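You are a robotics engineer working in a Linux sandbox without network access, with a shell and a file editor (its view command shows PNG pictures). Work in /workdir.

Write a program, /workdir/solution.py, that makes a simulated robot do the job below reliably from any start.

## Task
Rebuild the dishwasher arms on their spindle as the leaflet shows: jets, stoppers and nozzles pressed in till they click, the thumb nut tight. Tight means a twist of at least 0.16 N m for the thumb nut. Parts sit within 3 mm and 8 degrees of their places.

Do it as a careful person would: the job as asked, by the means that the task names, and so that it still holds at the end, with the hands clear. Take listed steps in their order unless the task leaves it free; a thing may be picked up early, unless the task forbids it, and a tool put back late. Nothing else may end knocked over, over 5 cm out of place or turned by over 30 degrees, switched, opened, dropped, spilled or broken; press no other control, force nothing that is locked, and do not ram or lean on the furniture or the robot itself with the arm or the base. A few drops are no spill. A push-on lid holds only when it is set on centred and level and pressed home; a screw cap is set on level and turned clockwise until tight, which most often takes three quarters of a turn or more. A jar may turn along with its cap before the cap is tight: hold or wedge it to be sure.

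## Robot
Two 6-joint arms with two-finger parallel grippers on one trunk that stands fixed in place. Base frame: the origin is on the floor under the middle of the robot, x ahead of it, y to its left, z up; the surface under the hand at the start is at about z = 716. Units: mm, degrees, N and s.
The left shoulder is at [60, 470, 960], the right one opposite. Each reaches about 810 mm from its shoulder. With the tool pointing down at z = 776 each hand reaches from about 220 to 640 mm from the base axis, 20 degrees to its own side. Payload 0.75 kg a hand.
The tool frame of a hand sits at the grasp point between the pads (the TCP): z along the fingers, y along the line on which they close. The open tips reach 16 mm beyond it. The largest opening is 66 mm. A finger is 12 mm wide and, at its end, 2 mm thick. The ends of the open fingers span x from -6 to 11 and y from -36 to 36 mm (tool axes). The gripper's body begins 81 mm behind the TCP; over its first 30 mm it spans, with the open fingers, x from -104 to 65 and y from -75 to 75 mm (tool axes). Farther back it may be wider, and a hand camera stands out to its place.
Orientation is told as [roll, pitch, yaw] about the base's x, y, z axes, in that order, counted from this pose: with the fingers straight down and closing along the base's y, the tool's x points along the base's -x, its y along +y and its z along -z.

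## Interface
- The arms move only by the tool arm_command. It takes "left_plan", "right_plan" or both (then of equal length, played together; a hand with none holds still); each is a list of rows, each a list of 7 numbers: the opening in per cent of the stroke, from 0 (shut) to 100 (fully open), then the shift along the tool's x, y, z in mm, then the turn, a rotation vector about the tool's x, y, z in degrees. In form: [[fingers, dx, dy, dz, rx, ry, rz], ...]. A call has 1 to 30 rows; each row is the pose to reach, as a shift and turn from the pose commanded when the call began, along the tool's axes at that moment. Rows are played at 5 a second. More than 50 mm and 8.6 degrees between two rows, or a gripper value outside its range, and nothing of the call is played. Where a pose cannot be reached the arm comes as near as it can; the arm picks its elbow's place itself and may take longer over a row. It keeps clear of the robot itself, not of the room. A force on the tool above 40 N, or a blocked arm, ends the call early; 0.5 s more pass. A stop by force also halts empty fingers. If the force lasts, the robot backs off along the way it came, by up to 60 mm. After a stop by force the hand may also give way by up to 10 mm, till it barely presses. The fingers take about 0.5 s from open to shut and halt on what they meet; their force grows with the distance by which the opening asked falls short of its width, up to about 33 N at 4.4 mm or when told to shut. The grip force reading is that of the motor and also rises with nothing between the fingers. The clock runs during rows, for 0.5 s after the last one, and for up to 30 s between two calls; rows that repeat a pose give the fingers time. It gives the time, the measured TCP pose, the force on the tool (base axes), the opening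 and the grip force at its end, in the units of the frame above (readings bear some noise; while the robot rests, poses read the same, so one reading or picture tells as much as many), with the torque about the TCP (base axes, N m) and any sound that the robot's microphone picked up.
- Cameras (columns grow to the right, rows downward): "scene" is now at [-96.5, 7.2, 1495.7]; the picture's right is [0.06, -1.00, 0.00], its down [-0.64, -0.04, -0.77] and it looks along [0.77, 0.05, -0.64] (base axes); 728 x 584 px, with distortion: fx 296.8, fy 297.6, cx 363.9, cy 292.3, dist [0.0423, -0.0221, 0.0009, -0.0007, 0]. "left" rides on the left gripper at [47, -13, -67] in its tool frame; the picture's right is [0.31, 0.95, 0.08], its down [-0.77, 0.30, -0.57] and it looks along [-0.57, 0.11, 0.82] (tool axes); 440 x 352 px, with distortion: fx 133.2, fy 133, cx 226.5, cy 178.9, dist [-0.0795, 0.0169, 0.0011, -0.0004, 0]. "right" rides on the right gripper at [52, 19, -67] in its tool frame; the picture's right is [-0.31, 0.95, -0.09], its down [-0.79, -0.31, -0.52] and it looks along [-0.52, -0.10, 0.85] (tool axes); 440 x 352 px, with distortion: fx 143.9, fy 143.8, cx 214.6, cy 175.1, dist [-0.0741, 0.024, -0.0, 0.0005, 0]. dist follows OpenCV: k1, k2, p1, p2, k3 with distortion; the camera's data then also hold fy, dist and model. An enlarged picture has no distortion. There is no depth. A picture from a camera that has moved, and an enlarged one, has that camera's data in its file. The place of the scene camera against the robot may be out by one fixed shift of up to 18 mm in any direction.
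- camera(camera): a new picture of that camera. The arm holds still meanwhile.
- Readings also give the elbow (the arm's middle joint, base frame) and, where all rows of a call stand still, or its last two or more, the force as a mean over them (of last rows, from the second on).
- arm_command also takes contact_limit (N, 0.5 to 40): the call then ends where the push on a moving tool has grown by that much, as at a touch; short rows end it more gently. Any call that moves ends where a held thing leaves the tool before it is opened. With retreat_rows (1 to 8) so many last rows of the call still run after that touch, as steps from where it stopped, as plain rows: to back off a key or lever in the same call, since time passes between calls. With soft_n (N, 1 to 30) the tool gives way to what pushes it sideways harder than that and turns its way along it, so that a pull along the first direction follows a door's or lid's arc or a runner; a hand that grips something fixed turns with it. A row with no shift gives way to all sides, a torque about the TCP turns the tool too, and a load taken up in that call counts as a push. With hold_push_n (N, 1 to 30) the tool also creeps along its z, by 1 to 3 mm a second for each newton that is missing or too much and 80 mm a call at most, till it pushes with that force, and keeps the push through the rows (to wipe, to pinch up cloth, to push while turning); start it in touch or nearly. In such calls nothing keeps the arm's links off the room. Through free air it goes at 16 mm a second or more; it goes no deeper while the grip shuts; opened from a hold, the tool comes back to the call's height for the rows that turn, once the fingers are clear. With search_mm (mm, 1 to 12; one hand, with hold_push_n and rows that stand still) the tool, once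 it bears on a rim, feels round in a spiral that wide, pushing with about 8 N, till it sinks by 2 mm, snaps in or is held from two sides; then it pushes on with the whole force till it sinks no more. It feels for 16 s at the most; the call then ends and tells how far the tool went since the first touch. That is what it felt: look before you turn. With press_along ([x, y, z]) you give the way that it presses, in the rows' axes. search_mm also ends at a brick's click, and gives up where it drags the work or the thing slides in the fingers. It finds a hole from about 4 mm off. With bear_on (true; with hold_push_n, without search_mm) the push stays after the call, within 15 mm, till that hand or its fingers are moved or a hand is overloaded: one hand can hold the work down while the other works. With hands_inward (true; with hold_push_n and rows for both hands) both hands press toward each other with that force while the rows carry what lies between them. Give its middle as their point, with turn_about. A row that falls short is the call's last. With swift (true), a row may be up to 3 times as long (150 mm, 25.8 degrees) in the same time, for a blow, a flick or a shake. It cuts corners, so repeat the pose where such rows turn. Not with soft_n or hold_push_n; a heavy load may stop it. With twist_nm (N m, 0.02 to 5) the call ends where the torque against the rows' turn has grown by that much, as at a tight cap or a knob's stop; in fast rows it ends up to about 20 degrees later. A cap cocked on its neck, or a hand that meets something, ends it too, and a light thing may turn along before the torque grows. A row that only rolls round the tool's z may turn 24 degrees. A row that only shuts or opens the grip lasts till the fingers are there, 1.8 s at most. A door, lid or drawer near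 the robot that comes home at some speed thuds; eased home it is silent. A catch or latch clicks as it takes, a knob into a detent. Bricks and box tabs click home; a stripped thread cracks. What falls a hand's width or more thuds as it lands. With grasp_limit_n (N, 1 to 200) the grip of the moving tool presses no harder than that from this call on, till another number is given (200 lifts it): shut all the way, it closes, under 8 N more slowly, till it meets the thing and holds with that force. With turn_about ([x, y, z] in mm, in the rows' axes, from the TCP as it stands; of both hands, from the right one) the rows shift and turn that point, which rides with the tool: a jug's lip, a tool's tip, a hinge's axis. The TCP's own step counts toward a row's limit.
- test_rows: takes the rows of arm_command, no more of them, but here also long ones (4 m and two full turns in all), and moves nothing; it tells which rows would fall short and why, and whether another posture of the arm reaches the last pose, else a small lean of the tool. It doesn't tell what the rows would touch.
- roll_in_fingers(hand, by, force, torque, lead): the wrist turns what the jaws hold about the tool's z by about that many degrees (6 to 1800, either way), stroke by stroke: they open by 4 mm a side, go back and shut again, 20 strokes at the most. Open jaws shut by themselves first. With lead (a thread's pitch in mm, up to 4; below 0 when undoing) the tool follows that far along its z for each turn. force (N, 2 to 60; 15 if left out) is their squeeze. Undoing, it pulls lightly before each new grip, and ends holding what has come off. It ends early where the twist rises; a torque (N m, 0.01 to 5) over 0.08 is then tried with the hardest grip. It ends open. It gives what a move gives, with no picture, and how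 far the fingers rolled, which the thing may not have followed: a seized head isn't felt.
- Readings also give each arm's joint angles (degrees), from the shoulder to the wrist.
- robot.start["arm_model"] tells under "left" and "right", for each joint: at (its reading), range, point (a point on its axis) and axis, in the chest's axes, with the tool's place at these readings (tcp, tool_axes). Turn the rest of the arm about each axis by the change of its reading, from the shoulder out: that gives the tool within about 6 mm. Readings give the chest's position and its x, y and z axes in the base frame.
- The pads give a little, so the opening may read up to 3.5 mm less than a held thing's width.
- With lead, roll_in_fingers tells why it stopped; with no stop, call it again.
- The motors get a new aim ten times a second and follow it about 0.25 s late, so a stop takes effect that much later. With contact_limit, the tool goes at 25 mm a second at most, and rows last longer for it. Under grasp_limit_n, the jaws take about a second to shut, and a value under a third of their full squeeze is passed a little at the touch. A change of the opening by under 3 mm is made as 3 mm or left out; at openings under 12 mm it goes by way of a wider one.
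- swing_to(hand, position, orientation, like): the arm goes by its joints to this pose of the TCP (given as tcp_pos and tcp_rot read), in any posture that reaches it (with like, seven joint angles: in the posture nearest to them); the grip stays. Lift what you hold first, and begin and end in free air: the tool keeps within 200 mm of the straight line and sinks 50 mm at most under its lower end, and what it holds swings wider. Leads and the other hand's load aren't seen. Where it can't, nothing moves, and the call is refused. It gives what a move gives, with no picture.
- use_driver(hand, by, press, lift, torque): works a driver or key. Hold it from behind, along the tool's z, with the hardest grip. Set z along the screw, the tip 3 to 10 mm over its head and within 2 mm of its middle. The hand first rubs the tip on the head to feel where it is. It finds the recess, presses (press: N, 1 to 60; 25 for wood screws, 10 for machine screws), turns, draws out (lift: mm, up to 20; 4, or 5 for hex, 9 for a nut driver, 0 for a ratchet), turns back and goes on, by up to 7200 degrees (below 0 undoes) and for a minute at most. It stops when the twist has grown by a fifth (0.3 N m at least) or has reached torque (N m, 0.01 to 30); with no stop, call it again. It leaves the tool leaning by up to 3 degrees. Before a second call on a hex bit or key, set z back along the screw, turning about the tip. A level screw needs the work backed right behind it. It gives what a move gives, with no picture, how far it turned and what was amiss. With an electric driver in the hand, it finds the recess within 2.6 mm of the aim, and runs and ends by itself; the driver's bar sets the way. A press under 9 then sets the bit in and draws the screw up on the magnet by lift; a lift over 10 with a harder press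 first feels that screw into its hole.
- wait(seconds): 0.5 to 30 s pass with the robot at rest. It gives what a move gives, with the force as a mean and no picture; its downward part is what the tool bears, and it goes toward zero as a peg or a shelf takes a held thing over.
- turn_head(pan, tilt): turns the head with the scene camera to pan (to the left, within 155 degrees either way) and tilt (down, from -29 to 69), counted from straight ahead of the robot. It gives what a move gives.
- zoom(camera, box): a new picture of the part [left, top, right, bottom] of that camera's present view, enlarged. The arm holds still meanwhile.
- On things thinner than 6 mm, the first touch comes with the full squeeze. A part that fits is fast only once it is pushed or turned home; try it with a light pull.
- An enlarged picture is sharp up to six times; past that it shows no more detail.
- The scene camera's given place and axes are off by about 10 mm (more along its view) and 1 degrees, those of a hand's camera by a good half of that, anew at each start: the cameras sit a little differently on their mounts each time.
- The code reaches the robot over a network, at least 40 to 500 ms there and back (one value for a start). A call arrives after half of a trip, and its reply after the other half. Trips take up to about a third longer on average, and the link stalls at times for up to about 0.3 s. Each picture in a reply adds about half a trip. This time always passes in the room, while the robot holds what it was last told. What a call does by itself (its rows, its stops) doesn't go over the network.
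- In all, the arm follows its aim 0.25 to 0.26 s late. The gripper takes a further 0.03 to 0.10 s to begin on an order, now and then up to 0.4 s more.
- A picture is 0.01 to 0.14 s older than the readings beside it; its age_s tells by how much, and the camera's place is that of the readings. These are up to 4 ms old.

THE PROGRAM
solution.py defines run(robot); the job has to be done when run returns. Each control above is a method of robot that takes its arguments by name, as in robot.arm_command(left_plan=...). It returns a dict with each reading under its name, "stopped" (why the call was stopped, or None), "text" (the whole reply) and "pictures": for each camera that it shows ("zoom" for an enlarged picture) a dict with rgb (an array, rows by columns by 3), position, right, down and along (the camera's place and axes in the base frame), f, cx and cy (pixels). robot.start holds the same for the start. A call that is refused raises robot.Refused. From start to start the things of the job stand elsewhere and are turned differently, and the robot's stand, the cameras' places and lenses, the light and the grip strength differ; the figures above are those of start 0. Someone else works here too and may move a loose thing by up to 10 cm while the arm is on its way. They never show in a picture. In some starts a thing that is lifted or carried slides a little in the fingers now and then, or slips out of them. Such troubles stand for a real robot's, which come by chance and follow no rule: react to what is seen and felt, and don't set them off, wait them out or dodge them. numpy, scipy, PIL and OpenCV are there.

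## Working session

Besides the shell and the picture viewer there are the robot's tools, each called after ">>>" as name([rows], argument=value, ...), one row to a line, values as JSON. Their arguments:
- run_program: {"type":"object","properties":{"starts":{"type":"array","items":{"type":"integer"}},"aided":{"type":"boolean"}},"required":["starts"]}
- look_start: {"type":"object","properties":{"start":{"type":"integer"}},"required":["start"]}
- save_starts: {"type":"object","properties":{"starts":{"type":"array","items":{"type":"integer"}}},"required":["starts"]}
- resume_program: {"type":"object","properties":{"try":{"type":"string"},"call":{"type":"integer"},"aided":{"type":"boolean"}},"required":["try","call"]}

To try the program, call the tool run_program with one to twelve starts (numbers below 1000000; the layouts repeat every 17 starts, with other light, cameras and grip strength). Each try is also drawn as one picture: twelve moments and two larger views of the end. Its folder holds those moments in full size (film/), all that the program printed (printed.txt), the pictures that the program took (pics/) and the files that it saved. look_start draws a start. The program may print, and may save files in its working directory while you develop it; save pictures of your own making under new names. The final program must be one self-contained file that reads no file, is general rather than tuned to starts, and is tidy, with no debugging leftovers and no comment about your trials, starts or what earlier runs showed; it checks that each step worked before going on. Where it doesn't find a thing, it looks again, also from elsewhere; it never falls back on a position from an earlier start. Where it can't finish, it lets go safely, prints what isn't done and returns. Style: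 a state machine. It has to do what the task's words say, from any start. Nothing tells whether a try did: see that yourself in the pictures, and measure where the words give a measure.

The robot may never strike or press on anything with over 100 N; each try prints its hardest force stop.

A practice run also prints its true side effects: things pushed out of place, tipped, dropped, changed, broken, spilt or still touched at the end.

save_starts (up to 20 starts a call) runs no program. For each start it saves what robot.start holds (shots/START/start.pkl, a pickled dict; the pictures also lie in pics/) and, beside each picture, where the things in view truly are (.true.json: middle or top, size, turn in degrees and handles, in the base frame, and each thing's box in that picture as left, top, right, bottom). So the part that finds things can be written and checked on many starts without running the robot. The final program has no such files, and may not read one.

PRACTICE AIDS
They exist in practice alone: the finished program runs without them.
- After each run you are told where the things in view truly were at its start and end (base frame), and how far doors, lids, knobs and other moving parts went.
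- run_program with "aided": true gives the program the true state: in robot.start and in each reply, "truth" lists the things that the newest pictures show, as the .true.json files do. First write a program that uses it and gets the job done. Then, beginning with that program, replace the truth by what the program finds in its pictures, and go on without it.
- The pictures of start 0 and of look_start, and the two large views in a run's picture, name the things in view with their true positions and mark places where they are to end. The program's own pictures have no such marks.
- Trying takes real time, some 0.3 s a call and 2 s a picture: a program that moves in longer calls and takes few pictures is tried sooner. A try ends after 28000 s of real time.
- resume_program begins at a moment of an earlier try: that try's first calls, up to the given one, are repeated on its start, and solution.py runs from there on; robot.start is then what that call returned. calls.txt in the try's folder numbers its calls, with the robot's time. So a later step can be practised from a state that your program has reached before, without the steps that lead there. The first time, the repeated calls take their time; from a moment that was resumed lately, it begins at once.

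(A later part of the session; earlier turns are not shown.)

```bash
cd /workdir && cat src/g_bench.py src/h_hand.py
```

```text
# ---------------------------------------------------------------- where things are

BENCH_HEIGHT = 720
TILES = list(itertools.product((350, 650), (-470, -110, 250)))
TILE_CORNERS = np.array([(x, y, 0) for x in (-160, 160) for y in (-190, 190)])


class Trouble(Exception):
    """A step didn't work out."""


class Halted(Trouble):
    """An arm stopped on force, which its own friction can bring about."""


class Bench:
    """Keeps track of the things on the bench."""

    def __init__(self, robot):
        self.robot, self.belief = robot, Belief()
        self.base = Link(self.belief, None, frame(-UP * BENCH_HEIGHT), spread(25, 10, .2, 1.5))
        self.camera = Link(self.belief, self.base, frame(), spread(14, 14, 1.2, 1.2))
        self.things, self.hands, self.fingers = [], [], []
        self.spindle, self.wash_arm, self.rinse_arm = map(self.add, (SPINDLE, WASH_ARM, RINSE_ARM))
        self.large = [self.spindle, self.add(RACK), self.add(RACK), self.wash_arm, self.rinse_arm]
        self.small = [self.add(kind) for kind in [WASHER, BUSH, NUT, NUT] + [JET] * 6 + [STOPPER] * 2 + [NOZZLE] * 4]
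        self.scene = None
        self.clutter = np.zeros(CHART.shape[:2])

    def add(self, kind):
        self.things.append(Thing(self.belief, kind))
        return self.things[-1]

    def known(self):
        return [thing for thing in self.things if thing.found]

    def riders(self, thing):
        """The thing and all that is on it."""
        return [thing] + [other for other in self.known() if other is not thing and other.rides_on(thing)]

    def all_of(self, kind):
        return [thing for thing in self.known() if thing.kind is kind]

    def aim_head(self, pan=-12, tilt=52):
        self.robot.turn_head(pan=pan, tilt=tilt)
        self.scene = self.robot.camera(camera='scene')['pictures']['scene']
        self.camera.local = camera_pose(self.scene)
        self.camera.loosen(spread(2, 2, .2, .2))

    def view_of(self, points):
        """An enlarged picture from the scene camera that takes in the points."""
        seen = apply(inverse(self.camera.pose()), points)
        pixels = seen[:, :2] / seen[:, 2:] * self.scene['f'] + (self.scene['cx'], self.scene['cy'])
        size = np.array(self.scene['rgb'].shape[1::-1])
        half = size / 2 * np.clip((np.ptp(pixels, axis=0) / size).max(), 1 / 6, .9)
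        middle = np.clip((pixels.min(0) + pixels.max(0)) / 2, half + 1, size - half - 1)
        reply = self.robot.zoom(camera='scene', box=np.r_[middle - half, middle + half].tolist())
        return View(reply['pictures']['zoom'], self.camera, self.things + self.fingers)

    def survey(self):
        """Checks the known things with the scene camera, and looks for the others."""
        views = [self.view_of(TILE_CORNERS + (x, y, 0)) for x, y in TILES]
        self.verify(views)
        for thing in self.large:
            if not thing.found:
                self.find_large(thing, views)
        self.find_small(Chart(views), views)
        self.clutter = Chart(views, 0).clutter(self.known())

    def verify(self, views):
        """Forgets the loose things that no longer show at their places."""
        loose = [thing for thing in self.known() if not thing.rides_on(self.spindle)]
        for thing in loose:
            if not thing.parent:
                thing.loosen(spread(2, 0, 0, 1.5))
        scores = [view.absorb(self.known()) for view in views]
        for thing in loose:
            thing.found = max(seen.get(thing, 0) for seen in scores) >= MATCH and (thing.parent or thing).found

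    def choose(self, options, views, least):
        """Puts a thing at the best of the options (thing, parent, pose, deviations), if that one matches."""
        def score(thing, *place):
            thing.put(*place)
            view = max(views, key=lambda view: view.project(thing.pose()[:3, 3])[1])
            return np.mean(list(view.match(self.riders(thing))[0].values()) or 0)

        scores = [score(*option) for option in options]
        if max(scores, default=0) < least:
            return None
        thing, *place = options[np.argmax(scores)]
        thing.put(*place)
        thing.found = True
        for view in sorted(views, key=lambda view: -view.project(thing.pose()[:3, 3])[1]):
            view.absorb(self.riders(thing))
        return thing

    def thumb_nut(self):
        """Of the brass things, the one that stands on a narrower foot and so casts a dark seam on the bench."""
        def seam(thing):
            view = self.view_of(apply(thing.pose(), NUT.corners))
            pose = thing.pose()
            toward = heading(self.camera.pose()[:3, 3] - pose[:3, 3])
            outward = np.array([turn(UP * (toward + angle))[:, 0] for angle in np.linspace(-.9, .9, 25)])
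            rim = pose[:3, 3] + outward * NUT.width / 2 + UP * 3
            pixels = view.project(rim)[0]
            normals = unit(view.project(rim + np.cross(UP, outward) / 100)[0] - pixels)[:, ::-1] * (-1, 1)
            near, far = (cv2.remap(view.light, (pixels + normals * away)[None].astype(np.float32), None, cv2.INTER_LINEAR)
                         for away in (2.2, 14))
            log('RES seam', pose[:2, 3], int(100 * near[..., 1].mean() / far[..., 1].mean()))
            return near[..., 1].mean() / far[..., 1].mean()

        seams = {thing: seam(thing) for thing in self.all_of(NUT)}
        return min((thing for thing in seams if len(seams) > 1 or seams[thing] < .43), key=seams.get, default=None)

    def find_large(self, thing, views):
        chart = Chart(views)
        taken = chart.shadow(other for other in self.large[1:] if other.found)
        self.choose([(thing, None, pose, spread(15, 0, 0, 2)) for pose in chart.likely_poses(thing.kind, taken)], views, MATCH)

    def find_small(self, chart, views):
        def missing(paint):
            return {thing.kind: thing for thing in self.small if not thing.found and thing.kind.paint == paint}.values()

        def blobs(paint):
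            known = chart.shadow(thing for thing in self.small if thing.found)
            return chart.blobs(paint, widened(known, 4) + self.clutter > 0)

        for kind in (JET, STOPPER, NOZZLE):
            for blob in blobs(kind.paint):
                self.choose([(thing, rack, frame(seat), spread(.7, .2, 1)) for thing in missing(kind.paint)
                             if thing.kind is kind for rack in self.all_of(RACK) for seat in RACK_SEATS
                             if length((apply(rack.pose(), seat) - chart.along_sight(blob, 22))[:2]) < 8], views, MATCH)
        for kind in (WASHER, BUSH, NUT, NUT):
            self.choose([(thing, None, flat(*chart.along_sight(blob, kind.height / 2)[:2]), spread(5))
                         for thing in missing(kind.paint) if thing.kind is kind for blob in blobs(kind.paint)], views, MATCH)


# ---------------------------------------------------------------- arms and hands

JOINT_AXES = np.array([UP, LEFT, LEFT, AHEAD, LEFT, AHEAD])
TOOL_AXES = turn(LEFT * np.pi / 2)
LINK_WEIGHTS = np.array([0, 8, 7, 0, 1, 7.5])                   # N
USUAL_POSTURE = np.array([0, -25, 50, 0, 65, 0]) * DEG
USUAL_TORQUES = np.array([0, 8, 3, 0, 0, 0])                    # N m
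JOINT_DOUBTS = np.array([[2, 2.5, 2.5, 3.5, 3, 3],              # degrees
                         [0, .2, .3, .7, .7, 0],                # degrees per N m
                         [1.5, 1.5, 1.5, 1.5, 1.5, 1.5]])       # degrees per radian
HAND_PLAY = spread(.7, .7, .3, .3)
STROKE = 66
PINCH = np.array([2.5, 0, 11])                                  # where the fingers hold a thing
LEAST_BEND, EASY_BEND = 22 * DEG, 48 * DEG                      # of the elbow
FOLDING = np.array([[0, -.5, -.05, 0, .55, 0],                  # the turns that bend the elbow: the shoulder's part first,
                    [0, -.5, 1, 0, -.5, 0]])                    # then the whole
SAG = np.array([2, 0, 3.5])                                     # how far inward and under its aim a sinking arm rests
GIVE = np.array([.2, .2, .16, .5, .5, 0]) * DEG / 1000          # of each joint, per N mm
MOST_TRIM = np.array([10, 10, 18])
PARKED = np.array([260, 0, 70])                                 # from the shoulder


class Chain:
    """An ideal arm. Its angles are waist, shoulder, elbow, forearm roll, wrist bend and spin; at zero it points ahead."""

    def __init__(self, model, chest):
        joints = np.array([model['point'][1], model['point'][3], model['point'][5], model['tcp']]) + chest
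        self.shoulder = joints[0]
        self.upper, self.fore, self.hand = np.linalg.norm(np.diff(joints, axis=0), axis=1)

    def forward(self, angles):
        """The tool's pose, the places of the joints and of the tool, and the joints' axes."""
        places, axes, rotation = [self.shoulder], [], np.eye(3)
        for angle, axis, link in zip(angles, JOINT_AXES, (0, self.upper, self.fore, 0, 0, self.hand)):
            rotation = rotation @ turn(axis * angle)
            axes.append(rotation @ axis)
            places.append(places[-1] + rotation[:, 0] * link)
        return frame(places[-1], rotation @ TOOL_AXES), np.array(places), np.array(axes)

    def pose(self, angles):
        return self.forward(angles)[0]

    def to_wrist(self, pose):
        return pose[:3, 3] - pose[:3, 2] * self.hand - self.shoulder

    def angles(self, pose, least_bend=0.0):
        wrist = self.to_wrist(pose)
        cosine = (wrist @ wrist - self.upper ** 2 - self.fore ** 2) / (2 * self.upper * self.fore)
        elbow = np.arccos(np.clip(cosine, -1, np.cos(least_bend)))
        shoulder = -np.arcsin(unit(wrist)[2]) - np.arctan2(self.fore * np.sin(elbow), self.upper + self.fore * np.cos(elbow))
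        rest = (turn(UP * heading(wrist)) @ turn(LEFT * (shoulder + elbow))).T @ pose[:3, :3] @ TOOL_AXES.T
        down = np.copysign(1, -rest[2, 0])
        return np.array([heading(wrist), shoulder, elbow, np.arctan2(down * rest[1, 0], -down * rest[2, 0]),
                         down * np.arccos(np.clip(rest[0, 0], -1, 1)), np.arctan2(down * rest[0, 1], down * rest[0, 2])])

    def error_terms(self, angles):
        """What each joint's error grows with: nothing, the weight that it bears, and its angle."""
        _, places, axes = self.forward(angles)
        middles = (places[:-1] + places[1:]) / 2
        torques = [-LINK_WEIGHTS[j:] @ np.cross(axes[j], middles[j:] - places[j])[:, 2] / 1000 for j in range(6)]
        return np.array([np.ones(6), torques - USUAL_TORQUES, angles - USUAL_POSTURE])


class Hand(Link):
    """A gripper. Its pose is the true one on the bench: that of the readings, put right by what its camera has seen."""

    def __init__(self, bench, name):
        belief, start = bench.belief, bench.robot.start
        super().__init__(belief, Link(belief, bench.base, frame(), spread(2, 2, .3, .1)), frame(), HAND_PLAY)
        self.bench, self.robot, self.name = bench, bench.robot, name
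        self.chain = Chain(start['arm_model'][name], start['chest position'])
        self.side, self.home = np.sign(self.chain.shoulder[1]), self.chain.angles(frame(self.chain.shoulder + PARKED, FINGERS_DOWN))
        self.errors = belief.add(JOINT_DOUBTS.ravel())
        self.fingers = {side: Thing(belief, kind, self) for side, kind in FINGERS.items()}
        bench.hands.append(self)
        bench.fingers += self.fingers.values()
        self.angles, self.opening, self.heard = USUAL_POSTURE, STROKE, ''
        self.read(start)
        self.aim, self.goal, self.trim = self.reading, self.angles, np.zeros(3)
        self.held = self.anchor = None
        self.lens = start['pictures'][name]
        self.camera = Link(belief, self, inverse(self.reading) @ camera_pose(self.lens), spread(4, 5, .6, .6))

    def read(self, reply):
        axes = Rotation.from_euler('xyz', reply[self.name + '_tcp_rot'], degrees=True).as_matrix() @ FINGERS_DOWN
        self.note_pose(frame(reply[self.name + '_tcp_pos'], axes))
        self.width, self.joints = reply[self.name + '_gripper_width'], reply[self.name + '_joint angles']
        self.force = np.array(reply[self.name + '_wrist_force'])
        self.heard += reply.get('heard') or ''
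        for side, finger in self.fingers.items():
            finger.local, finger.found = frame(LEFT * side * self.width / 2), True
        return reply

    def note_pose(self, reading):
        angles = self.chain.angles(reading)
        keep = np.exp(-length(angles - self.angles) / (30 * DEG))
        self.belief.loosen(self.span, HAND_PLAY * np.sqrt(1 - keep ** 2), keep)
        self.reading, self.angles, self.terms = reading, angles, self.chain.error_terms(angles)

    def joint_errors(self, terms):
        return (self.belief.mean[self.errors].reshape(terms.shape) * terms).sum(0) * DEG

    def offset(self):
        return nudged(self.chain.forward(self.angles + self.joint_errors(self.terms))[0], self.step())

    def motion(self):
        motion, base = super().motion(), self.parent.pose()
        _, places, axes = self.chain.forward(self.angles + self.joint_errors(self.terms))
        joints = twists(apply(base, places[:-1]), axes @ base[:3, :3].T)
        motion[:, self.errors] = np.hstack([joints * term for term in self.terms])
        return motion

    def angles_for(self, target):
        """The angles that would be read with the tool truly at the target."""
        angles = true = self.chain.angles(nudged(inverse(self.parent.pose()) @ target, -self.step()), LEAST_BEND)
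        for _ in range(2):
            angles = true - self.joint_errors(self.chain.error_terms(angles))
        return angles

    def drag(self, angles):
        """How far the joints of a rising arm trail their aims: the more, the more weight the shoulder bears."""
        torque = (self.chain.error_terms(angles)[1] + USUAL_TORQUES)[1] + (.55 * self.held.kind.weight if self.held else 0)
        return np.array([0, .6 + .28 * torque, .65 + 1.5 * max(1 - angles[2] / EASY_BEND, 0), 0, -.4, 0]) * DEG

    def line(self, first, last):
        """Postures from one to another along a straight line, with the tool turning as the joints would turn it."""
        start, end = (self.chain.pose(angles)[:3, 3] for angles in (first, last))
        count = int(max(length(end - start) / 38, length(last - first) / (20 * DEG))) + 1
        return [self.chain.angles(frame(start + share * (end - start), self.chain.pose(first + share * (last - first))[:3, :3]))
                for share in np.arange(1, count + 1) / count]

    def play(self, poses, **options):
        for first in range(0, len(poses), 20):
            part = poses[first:first + 20]
            rows = [np.r_[100 * self.opening / STROKE, step[:3, 3], turn_vector(step[:3, :3]) / DEG].tolist()
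                    for step in inverse(self.aim) @ part]
            reply = self.read(self.robot.arm_command(**{self.name + '_plan': rows}, **options))
            self.aim = part[-1]
            self.heed(reply)
        return reply

    def heed(self, reply):
        if reply['stopped']:
            self.aim, self.goal = self.reading, self.angles
            raise (Halted if 'force' in reply['stopped'] else Trouble)(f'the {self.name} arm {reply["stopped"]}')

    def follow(self, postures, stride, **options):
        poses = []
        for first, last in zip([self.chain.angles(self.aim), *postures], postures):
            step = gap(self.chain.pose(last), self.chain.pose(first))
            count = int(max(length(step[:3]) / stride, length(step[3:]) / (7 * DEG))) + 1
            poses += map(self.chain.pose, np.linspace(first, last, count + 1)[1:])
        return self.play(poses, **options)

    def move(self, target, stride=10, lifting=0.0, push=0.0):
        """Goes straight to a pose, allowing for this share of a rising arm's drag and for a downward push of so many N."""
        first, self.goal = self.goal, self.angles_for(target)
        _, places, axes = self.chain.forward(self.goal)
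        load = GIVE * np.cross(axes, places[-1] - places[:-1])[:, 2] * push
        return self.follow(self.line(first, self.goal) - lifting * self.drag(self.goal) - load, stride)

    def glide(self, target):
        """A short move that keeps to its height, whichever way the shoulder turns."""
        self.move(target, lifting=1 if self.angles_for(target)[1] < self.angles[1] else .15)

    def cross(self, over_here, over_there, target):
        """Goes up, across and down. Near full reach, shoulder and elbow move in turn, lest their friction stop the arm."""
        def bent(angles, bend, part=1):
            return angles + max(bend - angles[2], 0) * FOLDING[part]

        def rising(*postures):
            return [angles - self.drag(angles) for angles in postures]

        down = self.angles_for(target)
        up = bent(self.angles_for(over_here), min(self.angles[2] - 2 * DEG, EASY_BEND))
        across = bent(self.angles_for(over_there), min(down[2] - 2 * DEG, EASY_BEND))
        if up[2] < EASY_BEND - DEG:
            self.follow(rising(self.angles, bent(up, EASY_BEND, 0)), 12)
            postures = [self.angles, self.angles, bent(up, EASY_BEND), bent(up, EASY_BEND)]
        else:
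            postures = rising(*self.line(self.goal, up))
        postures += rising(*self.line(bent(up, EASY_BEND), bent(across, EASY_BEND)))
        if across[2] < EASY_BEND - DEG:
            self.follow(postures + rising(bent(across, EASY_BEND, 0)), 30)
            postures = [self.angles, self.angles, across]
        self.goal, self.trim = down, turn(UP * down[0]) @ SAG
        self.follow(postures + self.line(across, down), 40)

    def flip(self, over_here, over_there, target):
        """Goes up, across and down, where the wrist is bent upward at one end of the way."""
        self.move(over_here, 25, lifting=1)
        across = self.angles_for(over_there)
        self.swing(across - self.drag(across))
        self.move(target, 25)
        self.trim = turn(UP * across[0]) @ SAG

    def lower(self, target, point, gain=.65, push=0.0):
        """One stage of a descent. Gives how far a point of the tool is left off its mark, and allows for that from now on."""
        self.move(shifted(target, self.trim), push=push)
        miss = apply(self.pose(), point) - apply(target, point)
        self.trim = np.clip(self.trim - gain * miss, -MOST_TRIM, MOST_TRIM)
        return miss

    def open_to(self, opening, **options):
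        self.opening = min(opening, STROKE)
        return self.play([self.aim] * 2, **options)

    def shut(self, hard=True):
        """Closes gently till the fingers meet something, then squeezes."""
        self.open_to(0, grasp_limit_n=6)
        if hard:
            self.open_to(0, grasp_limit_n=200)

    def swing(self, angles):
        """Goes to a posture by the joints; after that the aim is known exactly."""
        pose = self.chain.pose(angles)
        rotation = Rotation.from_matrix(pose[:3, :3] @ FINGERS_DOWN).as_euler('xyz', degrees=True)
        joints = self.joints + np.insert((angles - self.angles) / DEG * np.where(JOINT_AXES[:, 1], 1, -self.side), 2, 0)
        reply = self.read(self.robot.swing_to(hand=self.name, position=pose[:3, 3].tolist(), orientation=rotation.tolist(),
                                              like=joints.tolist()))
        self.aim, self.goal = pose, angles
        self.heed(reply)

    def view(self, field=.9):
        """An enlarged picture about the fingertips; field is the tangent of half its width."""
        size = np.array(self.lens['rgb'].shape[1::-1])
        seen = apply(inverse(self.camera.offset()), PINCH + UP * 15)
        half = size / 2 * min(2 * field * self.lens['f'] / size[0], .9)
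        middle = np.clip(seen[:2] / seen[2] * self.lens['f'] + (self.lens['cx'], self.lens['cy']), half + 1, size - half - 1)
        picture = self.robot.zoom(camera=self.name, box=np.r_[middle - half, middle + half].tolist())['pictures']['zoom']
        self.note_pose(camera_pose(picture) @ inverse(self.camera.local))
        return View(picture, self.camera, self.bench.things + self.bench.fingers)

    def look(self, field=.9):
        return self.view(field).absorb(list(self.fingers.values()) + self.bench.known())

    def shoulder(self):
        return apply(self.parent.pose(), self.chain.shoulder)

    def spare_reach(self, pose):
        return self.chain.upper + self.chain.fore - length(self.chain.to_wrist(inverse(self.parent.pose()) @ pose))

    def outward(self, point):
        return heading(point - self.shoulder())


def pinching(point, bearing, lean=0.0):
    """The tool's pose when it pinches at a point, with the fingers leaning toward a bearing and closing across it."""
    return frame(point, turn(UP * bearing) @ turn(-LEFT * lean) @ FINGERS_DOWN) @ frame(-PINCH)
```

```bash
cd /workdir && cat src/i_plan.py src/j_moves.py
```

```text
# ---------------------------------------------------------------- choosing grips and places

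SPARE_OPENING = 11
BEARINGS = np.arange(-180, 180, 10) * DEG
NEAREST = 290       # nothing is set down nearer to the robot

Plan = namedtuple('Plan', 'cost hand hold goal', defaults=(np.inf, None, None, None))


def skin(sections, spacing, layers):
    """Points all over a shape that is given by its sections."""
    points = []
    for first, last in zip(sections, sections[1:]):
        for z, *spans in np.linspace(np.hstack(first), np.hstack(last), int((first[0] - last[0]) / layers) + 2):
            xs, ys = (np.linspace(low, high, int((high - low) / spacing) + 2) for low, high in (spans[:2], spans[2:]))
            points += itertools.product(xs, ys, [z])
    return np.array(points)


FINGER_SKIN = np.vstack([skin(BLADE, 10, 3), skin(KNUCKLE, 12, 12), skin(CARRIAGE, 12, 14)])
BODY_SKIN = np.vstack([skin(part, 11, 16) for part in (RAIL, HAND_CAMERA, BRACKET)])


def gripper_skin(opening):
    finger = FINGER_SKIN + LEFT * opening / 2
    return np.vstack([finger, finger * (1, -1, 1), BODY_SKIN])


def thing_skin(kind):
    return np.vstack([*np.linspace(kind.corners * (0, 1, 1), kind.corners, 12), kind.corners * (1, .3, 1)])


class Relief:
    """The height of all that stands on the bench, but for one thing."""
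    MARGINS = {2: np.inf, 6: 3, 14: .7}     # what it costs to come nearer than so many mm

    def __init__(self, bench, skip=None):
        deck = apply(bench.base.pose(), DECK)
        self.heights = np.maximum(bench.clutter, patch(deck) * deck[:, 2].max())
        for thing in bench.known():
            for solid in thing.kind.bodies * (not thing.rides_on(skip)):
                corners = apply(thing.pose(), solid.corners)
                self.heights = np.maximum(self.heights, patch(corners) * corners[:, 2].max())
        for hand in bench.hands:
            if hand.anchor:
                points, tops = apply(hand.pose(), gripper_skin(hand.width)), np.zeros(CHART.shape[:2])
                np.maximum.at(tops, cells(points), points[:, 2])
                self.heights = np.maximum(self.heights, widened(tops, 8))
        self.wider = {margin: widened(self.heights, margin) for margin in self.MARGINS}

    def sunk(self, points, margin):
        """How far each point lies under the highest thing within the margin."""
        return self.wider[margin][cells(points)] - points[:, 2]

    def crowding(self, pose, points):
        placed, headroom = apply(pose, points), np.clip(-points[:, 2] / 50, 0, 1)
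        return next((cost for margin, cost in self.MARGINS.items() if (self.sunk(placed, margin) + margin * headroom > 0).any()), 0)

    def free_spot(self, hands):
        """A clear place for a small thing, in easy reach of the hands."""
        spots = CHART[(CHART[..., 0] >= NEAREST) & (widened(self.heights, 50) == 0)]
        return frame(spots[np.max([np.linalg.norm(spots - hand.shoulder(), axis=1) for hand in hands], 0).argmin()])


def pinch_height(floor, lean):
    """How high leaning fingers pinch when their tips are just clear of a floor."""
    return floor + 1.3 + 5 * (abs(np.sin(lean)) + np.cos(lean))


def grips(kind, pose):
    """Tool poses that pinch a thing across its axis, in lists of those that hold it in the same way, each with its weakness."""
    ends = apply(pose, np.outer(kind.grip, UP))
    middle, floor = ends.mean(0), ends[:, 2].min() - kind.width / 2 * length(pose[:2, 2])
    for lean in sorted(np.arange(-50, 51, 5) * DEG, key=abs):
        point = np.r_[middle[:2], max(pinch_height(floor, lean), middle[2] - 2)]
        if kind in ARMS:
            fingers, bar = gripper_skin(kind.width - 2), kind.solids[0]
            for bearing, rise in itertools.product(np.arange(-180, 180, 6) * DEG, (2, 6, 10)):
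                grip = pinching(point + UP * rise, yaw_of(pose) + bearing, lean)
                deep = point[2] + rise < pose[2, 3] + kind.height - 1.5
                if deep and not (np.abs(apply(inverse(pose) @ grip, fingers)) < bar.high + 1.5).all(1).any():
                    yield rise / 5, [grip]
        elif abs(pose[2, 2]) > .9:
            yield 0, [pinching(point, bearing, lean) for bearing in BEARINGS]
        else:
            for side in (1, -1):
                yield 0, [pinching(point, heading(side * pose[:3, 2]), lean)]


def axial_grip(kind, pose, bearing):
    """The tool's pose when it holds an upright thing on its own axis, to turn it."""
    return pinching(pose[:3, 3] + UP * pinch_height(kind.grip[0], 0), bearing) @ frame(AHEAD * PINCH)


def axial_grips(kind, pose):
    return [(0, [axial_grip(kind, pose, bearing) for bearing in BEARINGS])] * int(pose[2, 2] > .9)


def strain(hand, pose, points, relief, weight=0.0, bends=(15, 118)):
    """How awkward it is for a hand to work at a pose; infinite where it can't."""
    raised = shifted(inverse(hand.parent.pose()) @ pose, UP * 45)
    spare = hand.spare_reach(shifted(pose, UP * 45))
    _, _, elbow, roll, bend, spin = (hand.chain.angles(raised) - hand.joint_errors(hand.terms)) / DEG
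    if spare < 21 or elbow > 150 or abs(roll) > 80 or not bends[0] < bend < bends[1] or abs(spin) > 160:
        return np.inf
    stretch = (max(70 - spare, 0) / 20) ** 2 * (1 + weight)
    return relief.crowding(pose, points) + (lean_of(pose) / (20 * DEG)) ** 2 + (spin / 60) ** 2 + (roll / 40) ** 2 + stretch


def best_plan(hands, kind, start, choices, goals, relief):
    """The least awkward way for one of the hands to carry a thing to one of the goal poses in one of the grips."""
    best, points = Plan(), gripper_skin(kind.width + SPARE_OPENING)
    for (weakness, alike), hand in itertools.product(choices, hands):
        if (lean_of(alike[0]) / (20 * DEG)) ** 2 < best.cost:
            costs = [weakness + strain(hand, grip, points, relief, kind.weight) for grip in alike]
            cost, hold = min(costs), inverse(start) @ alike[np.argmin(costs)]
            for goal in goals * int(cost < best.cost):
                total = cost + strain(hand, goal @ hold, points, relief, kind.weight)
                if total < best.cost:
                    best = Plan(total, hand, hold, goal)
    return best


def spun(kind, pose):
    """The poses that look the same as this one."""
    return [frame(pose[:3, 3], turn(UP * angle) @ pose[:3, :3]) for angle in ((0, np.pi) if kind in ARMS else BEARINGS)]


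def way_cost(way, relief):
    """How long and how narrow a way over the bench top is for a rack."""
    points, cost = thing_skin(RACK) + UP, 0
    for first, last in zip(way, way[1:]):
        step = gap(last, first)
        narrow = [min(relief.crowding(nudged(first, step * share), points), 50) for share in np.linspace(.1, 1, 10)]
        cost += (length(step[:3]) / 150 + length(step[3:]) / 2) * (1 + np.mean(narrow))
    return cost


def best_way(start, goal, relief):
    """A rack's way from one pose to another: straight, or by the near edge of the bench."""
    ways, step = [[start, goal]], gap(goal, start)
    for share, turned in itertools.product((0, .2, .5, .8, 1), (0, .5, 1)):
        between = nudged(start, step * np.repeat((share, turned), 3))
        ways.append([start, shifted(between, AHEAD * (NEAREST - between[0, 3])), goal])
    return min(ways, key=lambda way: way_cost(way, relief))


def steadying(helper, rack, pose, relief):
    """The cost of the best grip that keeps a rack down, the stopper that it is on, and the tool's pose on that.

    The helper comes in flat, with its wrist bent upward, to leave room for the other gripper.
    """
    points, options = gripper_skin(STOPPER.width + SPARE_OPENING), [(np.inf, None, None)]
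    anchors = [thing for thing in helper.bench.all_of(STOPPER) if thing.parent is rack]
    for anchor, skew, lean in itertools.product(anchors, (-15, 0, 15), (54, 60)):
        place = pose @ anchor.offset()
        grip = pinching(apply(place, UP * 19.5), heading(-anchor.local[0, 3] * pose[:3, 0]) + skew * DEG, lean * DEG)
        cost = strain(helper, grip, points, relief, bends=(-90, -22)) + abs(skew) / 15 + (60 - lean) / 2
        options.append((cost, anchor, inverse(place) @ grip))
    return min(options, key=lambda option: option[0])


def station_cost(hand, helper, rack, pose, plugs, relief):
    """How awkward it is for one hand to draw the plugs from a rack at this pose while the other steadies it."""
    cost, points = relief.crowding(pose, thing_skin(RACK) + UP), gripper_skin(JET.width + SPARE_OPENING)
    for plug in plugs:
        cost += strain(hand, axial_grip(plug.kind, pose @ plug.local, hand.side * 40 * DEG), points, relief)
    return cost if cost == np.inf else cost + steadying(helper, rack, pose, relief)[0]


def stations(hand, helper, rack, plugs, relief):
    """Poses of a rack at which its plugs can be drawn, the best first."""
    poses = [flat(x, y, 0, (end + helper.side * skew) * DEG) for x in range(280, 381, 20) for y in range(-140, 141, 20)
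             for end in (-90, 90) for skew in (0, 15, 30, 45)]
    costs = [station_cost(hand, helper, rack, pose, plugs, relief) for pose in poses]
    log('RES stations', np.sort(costs)[:3], np.isfinite(costs).sum())
    return [poses[index] for index in np.argsort(costs) if costs[index] < np.inf]


# ---------------------------------------------------------------- handling things

HEADROOM = 20
HOVER, *STAGES = 58, 42, 28, 17, 9, 3
PULL, MOST_PULLS = 17, 60    # N; of five seconds each
LEVEL_GAIN = np.array([.3, .3, 0])


def travel(hand, target, tries=4):
    """Goes to a pose, over all that stands in the way."""
    relief, points, start = Relief(hand.bench, hand.held), gripper_skin(hand.width), hand.pose()
    if hand.held:
        points = np.vstack([points, apply(hand.held.offset(), thing_skin(hand.held.kind))])
    path = [nudged(start, gap(target, start) * share) for share in np.linspace(0, 1, 30)]
    height = HEADROOM + max(pose[2, 3] + relief.sunk(apply(pose, points), 14).max() for pose in path)
    over_here, over_there = (shifted(pose, UP * max(height - pose[2, 3], 5)) for pose in (start, target))
    try:
        if min(hand.angles[4], hand.angles_for(target)[4]) < 0:
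            hand.flip(shifted(over_here, UP * 40), shifted(over_there, UP * 40), target)
        else:
            hand.cross(over_here, over_there, target)
    except Halted:
        if not tries:
            raise
        travel(hand, target, tries - 1)


def park(hand):
    if not hand.anchor and length(hand.angles - hand.home) > 15 * DEG:
        travel(hand, hand.parent.pose() @ hand.chain.pose(hand.home))


def rise(hand, height):
    hand.move(shifted(hand.pose(), UP * height), min(height / 2, 15), lifting=1)


def sight(hand, *things):
    """Makes sure that things are where they are believed to be, or close by."""
    view = hand.view()
    scores = view.absorb(list(hand.fingers.values()) + hand.bench.known())
    for thing in things:
        if scores.get(thing, 0) < MATCH:
            thing.unsettle(10)
            if view.absorb(hand.bench.riders(thing)).get(thing, 0) < MATCH:
                raise Trouble(f'the {thing.kind.name} is not where it was')


def slanting(hand, pose, height):
    """A pose on the way down to this one. The way slants, so that no joint has to turn back against its friction."""
    aside = .1 * height ** 1.26
    outward = aside * min(hand.spare_reach(pose) / 60, 1)
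    return shifted(pose, turn(UP * hand.outward(pose[:3, 3])) @ (outward, .8 * aside * hand.side, height))


def approach(hand, target, point, *watched):
    """Brings a point of the tool to just over its place at the pose that target() gives, and watches things on the way."""
    travel(hand, slanting(hand, target(), HOVER))
    for height in STAGES:
        first = height == STAGES[0]
        hand.lower(slanting(hand, target(), height), point, .9 if first else np.array([.5, .5, .35]))
        for thing in watched:
            thing.unsettle(3 if first else .1)
        sight(hand, *watched)
        log('   stage', height, (apply(hand.pose(), point) - apply(slanting(hand, target(), height), point)).round(1))


def sink(hand, target, point, push):
    """Goes straight down toward a pose till the hand comes to rest and pushes so hard. Gives the height that is left."""
    free = max(hand.force[2], 0)
    top = height = left = (apply(hand.pose(), point) - apply(target, point))[2]
    while left > -3 and left - height < 30:
        stride = np.clip(min(top - left, left) / 2, 3, 10)
        height -= stride
        before, left = left, height + hand.lower(shifted(target, UP * height), point, LEVEL_GAIN)[2]
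        log('   sink', round(height), (apply(hand.pose(), point) - apply(target, point)).round(1), round(hand.force[2] - free, 1))
        if before - left > .7 * stride:
            free = hand.force[2]
        elif hand.force[2] - free > push and left - height > push:
            break
    return left


def surround(hand, thing, hold, opening, top):
    """Goes down with open fingers till the tool has the pose hold on a thing; top is the height at which they get to it."""
    hand.opening = opening
    entry = top - apply(thing.pose() @ hold, PINCH)[2]
    approach(hand, lambda: shifted(thing.pose() @ hold, UP * entry), PINCH, thing)
    miss = hand.lower(thing.pose() @ hold, PINCH)
    log('   final', miss.round(1))
    if length(miss) > 5:
        raise Trouble(f'the fingers did not get round the {thing.kind.name}')


def grasp(hand, thing, hold):
    surround(hand, thing, hold, thing.kind.width + SPARE_OPENING, apply(thing.pose(), thing.kind.corners)[:, 2].max())
    hand.shut()
    if abs(hand.width - thing.kind.width) > 6:
        raise Trouble(f'the fingers missed the {thing.kind.name}')


def pick(hand, thing, hold):
    grasp(hand, thing, hold)
    thing.unsettle(1.5)
    sight(hand, thing)
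    thing.hang_on(hand)
    thing.unsettle()
    hand.held = thing
    log('   held', thing.offset()[:3, 3], thing.offset()[:3, 2])


def clearance(plug, rack, seat):
    """How far a plug is out of its seat in a rack."""
    return apply(inverse(rack.pose() @ seat), plug.pose()[:3, 3])[2]


def comes_free(hand, rack, seat):
    """Lifts the held plug from its seat. Tells whether the rack has stayed on the bench."""
    rise(hand, STEM + 6)
    places = [(rack, None, flat(*rack.pose()[:2, 3], 0, yaw_of(rack.pose())), spread(4, 0, 0, 3)),
              (rack, None, hand.held.pose() @ inverse(seat), spread(3, 3, 3, 3))]
    if not hand.bench.choose(places, [hand.view(1.2)], MATCH):
        raise Trouble('the rack is not where it was')
    log('   clearance', apply(inverse(rack.pose() @ seat), hand.held.pose()[:3, 3]), rack.pose()[2])
    return clearance(hand.held, rack, seat) > STEM - 2


def creeps_free(hand, rack, seat):
    """Pulls steadily at the held plug, no harder than the steadied rack stays down for. Tells whether it came out."""
    plug, start, pull = hand.held, hand.pose(), PULL / 2
    for _ in range(MOST_PULLS):
        if (rack.pose() @ seat)[2, 3] < seat[2, 3] + 2:
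            hand.move(shifted(start, UP * clearance(plug, rack, seat)), lifting=1, push=-pull)
            pull = min(pull + 3, PULL)
        hand.read(hand.robot.wait(seconds=5))
        plug.unsettle()
        rack.loosen(spread(1.5, 1, 1, 2))
        sight(hand, plug, rack)
        log('   pull', round(clearance(plug, rack, seat), 1), round((rack.pose() @ seat)[2, 3] - seat[2, 3], 1), round(hand.pose()[2, 3] - start[2, 3], 1), hand.force.round(), _state(hand))
        if clearance(plug, rack, seat) > STEM + 1:
            log('RES drawn after', _)
            return True
    return False


def bring(hand, goal, entry, *watched):
    """Carries the held thing to just over the place where it first meets its seat, so high over the goal."""
    thing = hand.held
    approach(hand, lambda: shifted(goal(), UP * entry) @ inverse(thing.offset()), thing.offset()[:3, 3], thing, *watched)
    log('   held', thing.offset()[:3, 3], thing.offset()[:3, 2])
    return goal() @ inverse(thing.offset()), thing.offset()[:3, 3]


def slide(hand, way, hold, height):
    """Takes a rack along a way, so high over the bench top; hold is the tool's pose on the rack."""
    for first, last in zip(way, way[1:]):
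        step = gap(last, first)
        for share in np.linspace(0, 1, int(length(step[:3]) / 35 + length(step[3:]) / (25 * DEG)) + 2)[1:]:
            hand.glide(shifted(nudged(first, step * share), UP * height) @ hold)
            log('   slide', (gap(hand.pose() @ inverse(hold), nudged(first, step * share)) / MM_AND_DEGREES).round(1))


def let_go(hand, opening):
    """Takes the load off the arm, then opens the fingers."""
    hand.move(hand.pose(), lifting=.35)
    hand.open_to(opening)
    hand.held = hand.anchor = None


def release(hand, parent, local, deviations):
    """Leaves the held thing on a parent. Tells whether it shows there."""
    thing = hand.held
    let_go(hand, thing.kind.width + SPARE_OPENING)
    thing.put(parent, local, deviations)
    rise(hand, 30)
    sight(hand, thing)
```

```bash
cd /workdir && cat src/k_job.py
```

```text
# ---------------------------------------------------------------- the job

SHAFT_TOP, STUD_TOP = 105, 113
RELAY_COST = 4
ALIGNED = .7 * DEG
TIGHT = .3          # N m
MOST_TROUBLES = 8   # with one part

Seat = namedtuple('Seat', 'kind holder place')
State = Enum('State', 'PREPARE CHOOSE FETCH SHIFT_RACK STEADY_RACK LEAVE_RACK PASS_ON THREAD PRESS SCREW RETURN_RACK ALIGN RECOVER FINISH DONE')


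class Job:
    """The state machine. Each state is a method that gives the next state; any trouble leads to RECOVER."""

    def __init__(self, robot):
        self.robot = robot
        self.bench = bench = Bench(robot)
        self.hands = self.puller, self.helper = Hand(bench, 'right'), Hand(bench, 'left')
        self.seats = [Seat(WASHER, bench.spindle, (0, 0, 35)),
                      Seat(WASH_ARM, bench.spindle, (0, 0, 41)),
                      *[Seat(JET, bench.wash_arm, (x, 0, 10)) for x in JET_HOLES],
                      *[Seat(STOPPER, bench.wash_arm, (x, 0, 10)) for x in STOPPER_HOLES],
                      Seat(BUSH, bench.spindle, (0, 0, 67)),
                      Seat(RINSE_ARM, bench.spindle, (0, 0, 83)),
                      *[Seat(NOZZLE, bench.rinse_arm, (x, 0, 6)) for x in NOZZLE_HOLES],
                      Seat(NUT, bench.spindle, (0, 0, 103))]
        self.fitted = {}        # seat: thing
        self.tight = set()      # (rack, kind of plug) that don't part by themselves
        self.homes = {}         # rack that was shifted: its first pose, and the web between its stoppers' holes
        self.troubles = 0
        self.seat = self.thing = self.plan = None
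        self.state = State.PREPARE

    def run(self):
        while self.state is not State.DONE:
            try:
                self.state = getattr(self, self.state.name.lower())()
            except (Trouble, self.robot.Refused):
                self.troubles += 1
                self.state = State.RECOVER if self.troubles < 3 else State.DONE

    def other(self, hand):
        return self.hands[hand is self.hands[0]]

    def prepare(self):
        for hand in self.hands:
            hand.swing(hand.home)
        self.bench.aim_head()
        self.bench.survey()
        for hand in self.hands:
            spot = min((rack.pose()[:3, 3] for rack in self.bench.all_of(RACK)), key=lambda spot: length(spot - hand.shoulder()))
            for height, lean, swing, hand.opening in ((110, 0, 0, 60), (70, 20, 35, 35), (60, 0, -35, 45)):
                hand.move(pinching(spot + UP * height, hand.outward(spot) + swing * DEG, lean * DEG))
                view = hand.view()
                view.absorb(list(hand.fingers.values()))
                view.absorb(self.bench.known())
            park(hand)
        return State.CHOOSE

    def choose(self):
        """Picks the next seat in the leaflet's order, a part for it and a way to get it there."""
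        seats = [seat for seat in self.seats if seat not in self.fitted]
        kind = seats[0].kind if seats else None
        if kind in (NUT, None):
            if self.homes:
                return State.RETURN_RACK
            if self.skewed():
                return State.ALIGN
        if not seats:
            return State.FINISH
        self.seat = min((seat for seat in seats if seat.kind is kind), key=lambda seat: apply(seat.holder.pose(), seat.place)[1])
        loose = [thing for thing in self.bench.all_of(kind) if thing not in self.fitted.values()]
        stuck = [thing for thing in loose if (thing.parent, kind) in self.tight]
        self.thing = self.bench.thumb_nut() if kind is NUT else min(stuck or loose, key=lambda thing: thing.pose()[1, 3], default=None)
        if not self.thing:
            raise Trouble(f'no {kind.name} is in sight')
        if bool(stuck) != bool(self.helper.anchor):
            return State.STEADY_RACK if stuck else State.LEAVE_RACK
        self.plan_carry([hand for hand in self.hands if not hand.anchor], self.thing.pose(), list(grips(kind, self.thing.pose())))
        return State.FETCH

    def plan_carry(self, hands, start, choices):
        """Plans to take the part to its seat or, where that is awkward, to a spot from which it is easy."""
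        kind, relief = self.thing.kind, Relief(self.bench, self.thing)
        goals, spot = spun(kind, self.seat.holder.pose() @ frame(self.seat.place)), relief.free_spot(self.hands)
        fitting = axial_grips if kind is NUT else grips
        self.plan = best_plan(hands, kind, start, axial_grips(kind, start) if kind is NUT else choices, goals, relief)
        log('PLAN', kind.name, self.seat.place, round(self.plan.cost, 1), self.plan.hand and (self.plan.hand.name, round(lean_of(start @ self.plan.hold) / DEG)))
        if self.plan.cost > RELAY_COST and kind not in ARMS:
            first = best_plan(hands, kind, start, choices, spun(kind, spot), relief)
            second = best_plan(self.hands, kind, spot, fitting(kind, spot), goals, relief)
            if first.cost + second.cost + RELAY_COST < self.plan.cost:
                self.plan, self.seat = first, None
                log('RELAY', round(first.cost, 1), round(second.cost, 1), first.hand.name, round(lean_of(start @ first.hold) / DEG), spot[:2, 3])
        if not self.plan.hand:
            raise Trouble(f'there is no way to grip the {kind.name}')

    def delivery(self):
        if not self.seat:
            return State.PASS_ON
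        return State.SCREW if self.seat.kind is NUT else State.THREAD if self.seat.holder is self.bench.spindle else State.PRESS

    def fetch(self):
        """Picks the part up. A plug that brings its rack along is set down again."""
        hand, thing, rack, seat = self.plan.hand, self.thing, self.thing.parent, self.thing.local
        park(self.other(hand))
        pick(hand, thing, self.plan.hold)
        if rack:
            if not (creeps_free if self.helper.anchor else comes_free)(hand, rack, seat):
                self.tight.add((rack, thing.kind))
                self.set_rack_down(hand, rack, seat)
                return State.CHOOSE
            rack.level(spread(1, 0, 0, 1))
        rise(hand, 25)
        return self.delivery()

    def set_rack_down(self, hand, rack, seat):
        plug = hand.held
        pose = plug.pose() @ inverse(seat)
        rack.put(None, flat(*pose[:2, 3], 0, yaw_of(pose)), spread(4, 0, 0, 4))
        hand.trim = turn(UP * hand.angles[0]) @ SAG
        sink(hand, rack.pose() @ seat @ inverse(plug.offset()), plug.offset()[:3, 3], 4)
        release(hand, rack, seat, spread(.5, 1, 1))

    def plugs_in(self, rack, kind):
        return [thing for thing in self.bench.all_of(kind) if thing.parent is rack]

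    def steady_rack(self):
        """Has one hand keep a rack down by a stopper, so that the other can draw the tight plugs."""
        rack, helper = self.thing.parent, self.helper
        relief = Relief(self.bench, rack)
        if station_cost(self.puller, helper, rack, rack.pose(), self.plugs_in(rack, self.thing.kind), relief) == np.inf:
            return State.SHIFT_RACK
        _, anchor, hold = steadying(helper, rack, rack.pose(), relief)
        park(self.puller)
        grasp(helper, anchor, hold)
        helper.anchor = anchor
        helper.move(helper.pose(), push=20)
        rack.unsettle(2)
        sight(helper, rack)
        return State.CHOOSE

    def shift_rack(self):
        """Takes a rack by a tight plug to where both hands get at it."""
        plug, rack, seat = self.thing, self.thing.parent, self.thing.local
        relief, around = Relief(self.bench, rack), Relief(self.bench, plug)
        choices = [(weakness, [grip]) for weakness, alike in grips(plug.kind, plug.pose()) for grip in alike]
        plans = (best_plan(self.hands, plug.kind, plug.pose(), choices, [station @ seat], around)
                 for station in stations(self.puller, self.helper, rack, self.plugs_in(rack, plug.kind), relief))
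        plan = next((plan for plan in plans if plan.hand), None)
        if not plan:
            raise Trouble('there is no room to work on the rack')
        web = np.mean([stopper.local[:3, 3] for stopper in self.plugs_in(rack, STOPPER)], 0) * AHEAD
        self.homes.setdefault(rack, (rack.pose(), web))
        park(self.other(plan.hand))
        pick(plan.hand, plug, plan.hold)
        way = best_way(rack.pose(), plan.goal @ inverse(seat), relief)
        rise(plan.hand, 4)
        slide(plan.hand, way, seat @ inverse(plug.offset()), 5)
        self.set_rack_down(plan.hand, rack, seat)
        return State.CHOOSE

    def leave_rack(self):
        park(self.puller)
        let_go(self.helper, STOPPER.width + SPARE_OPENING)
        rise(self.helper, 25)
        park(self.helper)
        return State.CHOOSE

    def pass_on(self):
        """Stands the part on a free spot."""
        hand, thing = self.plan.hand, self.thing
        sink(hand, *bring(hand, lambda: self.plan.goal, 0), 2)
        release(hand, None, flat(*thing.pose()[:2, 3]), spread(2))
        return State.CHOOSE

    def seated(self):
        """The part's pose on its holder when it is in its seat."""
        return flat(*self.seat.place, yaw_of(inverse(self.seat.holder.pose()) @ self.plan.goal))

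    def tick_off(self):
        self.fitted[self.seat], self.troubles = self.thing, 0
        return State.CHOOSE

    def thread(self):
        """Lowers the part over the spindle."""
        hand, spindle, local = self.plan.hand, self.seat.holder, self.seated()
        entry = SHAFT_TOP - local[2, 3]
        if sink(hand, *bring(hand, lambda: spindle.pose() @ local, entry), 7) > 3:
            raise Trouble(f'the {self.thing.kind.name} is stuck on the spindle')
        release(hand, spindle, local, spread(.5, .5, .3, 3))
        return self.tick_off()

    def press(self):
        """Sets the plug into its hole and pushes till it clicks."""
        hand, arm, local = self.plan.hand, self.seat.holder, self.seated()
        target, point = bring(hand, lambda: arm.pose() @ local, STEM, arm)
        hand.heard = ''
        if sink(hand, target, point, 6) > 6:
            raise Trouble(f'the {self.thing.kind.name} missed its hole')
        for push in range(5, 36, 5):
            miss = hand.lower(target, point, LEVEL_GAIN, push)
            log('   push', push, miss.round(1), hand.force)
            if hand.heard:
                break
        else:
            raise Trouble(f'the {self.thing.kind.name} does not click')
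        log('RES pressed', push, miss.round(1), hand.heard)
        arm.level(spread(.3, .2, .3, 2))
        release(hand, arm, local, spread(.3, .5, .5))
        return self.tick_off()

    def screw(self):
        """Sets the nut on its stud and turns it tight."""
        hand, spindle, local = self.plan.hand, self.seat.holder, self.seated()
        sink(hand, *bring(hand, lambda: spindle.pose() @ local, STUD_TOP - local[2, 3]), 7)
        for _ in range(4):
            reply = hand.read(self.robot.roll_in_fingers(hand=hand.name, by=720, force=15, torque=TIGHT, lead=1))
            log('RES', reply['text'][:400].replace('\n', ' '))
            if reply['stopped']:
                break
        hand.aim, hand.goal, hand.held, hand.opening = hand.reading, hand.angles, None, 45
        self.thing.put(spindle, local, spread(.5, 2, .5))
        rise(hand, 40)
        sight(hand, self.thing)
        return self.tick_off()

    def return_rack(self):
        """Slides an emptied rack back to where it stood, with the fingers in the stoppers' holes."""
        rack, (home, web) = next(iter(self.homes.items()))
        relief = Relief(self.bench, rack)
        choices = [(0, [rack.pose() @ pinching(web + UP * pinch_height(RACK.grip[0], 0), bearing)]) for bearing in (0, np.pi)]
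        plan = best_plan(self.hands, RACK, rack.pose(), choices, [home], relief)
        if not plan.hand:
            raise Trouble('the rack is out of reach')
        hand = plan.hand
        park(self.other(hand))
        pick(hand, rack, plan.hold)
        slide(hand, best_way(rack.pose(), home, relief), inverse(rack.offset()), 0)
        release(hand, None, flat(*rack.pose()[:2, 3], 0, yaw_of(rack.pose())), spread(3, 0, 0, 3))
        miss = gap(rack.pose(), home)
        log('RES rack back', (miss / MM_AND_DEGREES).round(1))
        if length(miss[:3]) < 20 and length(miss[3:]) < 12 * DEG:
            del self.homes[rack]
        return State.CHOOSE

    def skewed(self):
        """The spray arms that don't lie along the spindle's plate."""
        arms = [self.bench.wash_arm, self.bench.rinse_arm]
        for hand in self.hands:
            park(hand)
        for arm in arms:
            arm.unsettle(5)
        self.bench.view_of(apply(arms[0].pose(), WASH_ARM.corners) * (1, 1, 1.3)).absorb(self.bench.riders(self.bench.spindle))
        log('RES skew', [round(wrapped(yaw_of(arm.offset()), np.pi) / DEG, 1) for arm in arms])
        return [arm for arm in arms if abs(wrapped(yaw_of(arm.offset()), np.pi)) > ALIGNED]

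    def align(self):
        """Shuts the fingers round the place where an arm's end belongs, which brings it there."""
        arm = self.skewed()[0]
        bar, skew = arm.kind.solids[0], wrapped(yaw_of(arm.offset()), np.pi)
        end, most = bar.high[0] - 7, (STROKE / 2 - bar.high[1] - 5) / bar.high[0]
        holds = [flat(0, 0, 0, -np.clip(skew, -most, most)) @ pinching((side * end, 0, bar.high[2] - 5), bearing)
                 for side in (-1, 1) for bearing in (0, np.pi)]
        relief = Relief(self.bench, self.bench.spindle)
        hand, hold = min(itertools.product(self.hands, holds),
                         key=lambda way: strain(way[0], arm.pose() @ way[1], gripper_skin(STROKE), relief))
        surround(hand, arm, hold, STROKE, arm.pose()[2, 3] + bar.high[2])
        hand.shut(hard=False)
        hand.open_to(STROKE)
        arm.put(arm.parent, arm.offset() @ flat(0, 0, 0, -np.clip(skew, -most, most)), spread(.3, .2, .3, 2))
        rise(hand, 40)
        sight(hand, arm)
        return State.CHOOSE

    def recover(self):
        for hand in self.hands:
            if hand.held:
                return State.DONE
            hand.open_to(max(hand.opening, hand.width + SPARE_OPENING))
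            park(hand)
        self.bench.survey()
        return State.CHOOSE

    def finish(self):
        return State.DONE


def run(robot):
    Job(robot).run()
```

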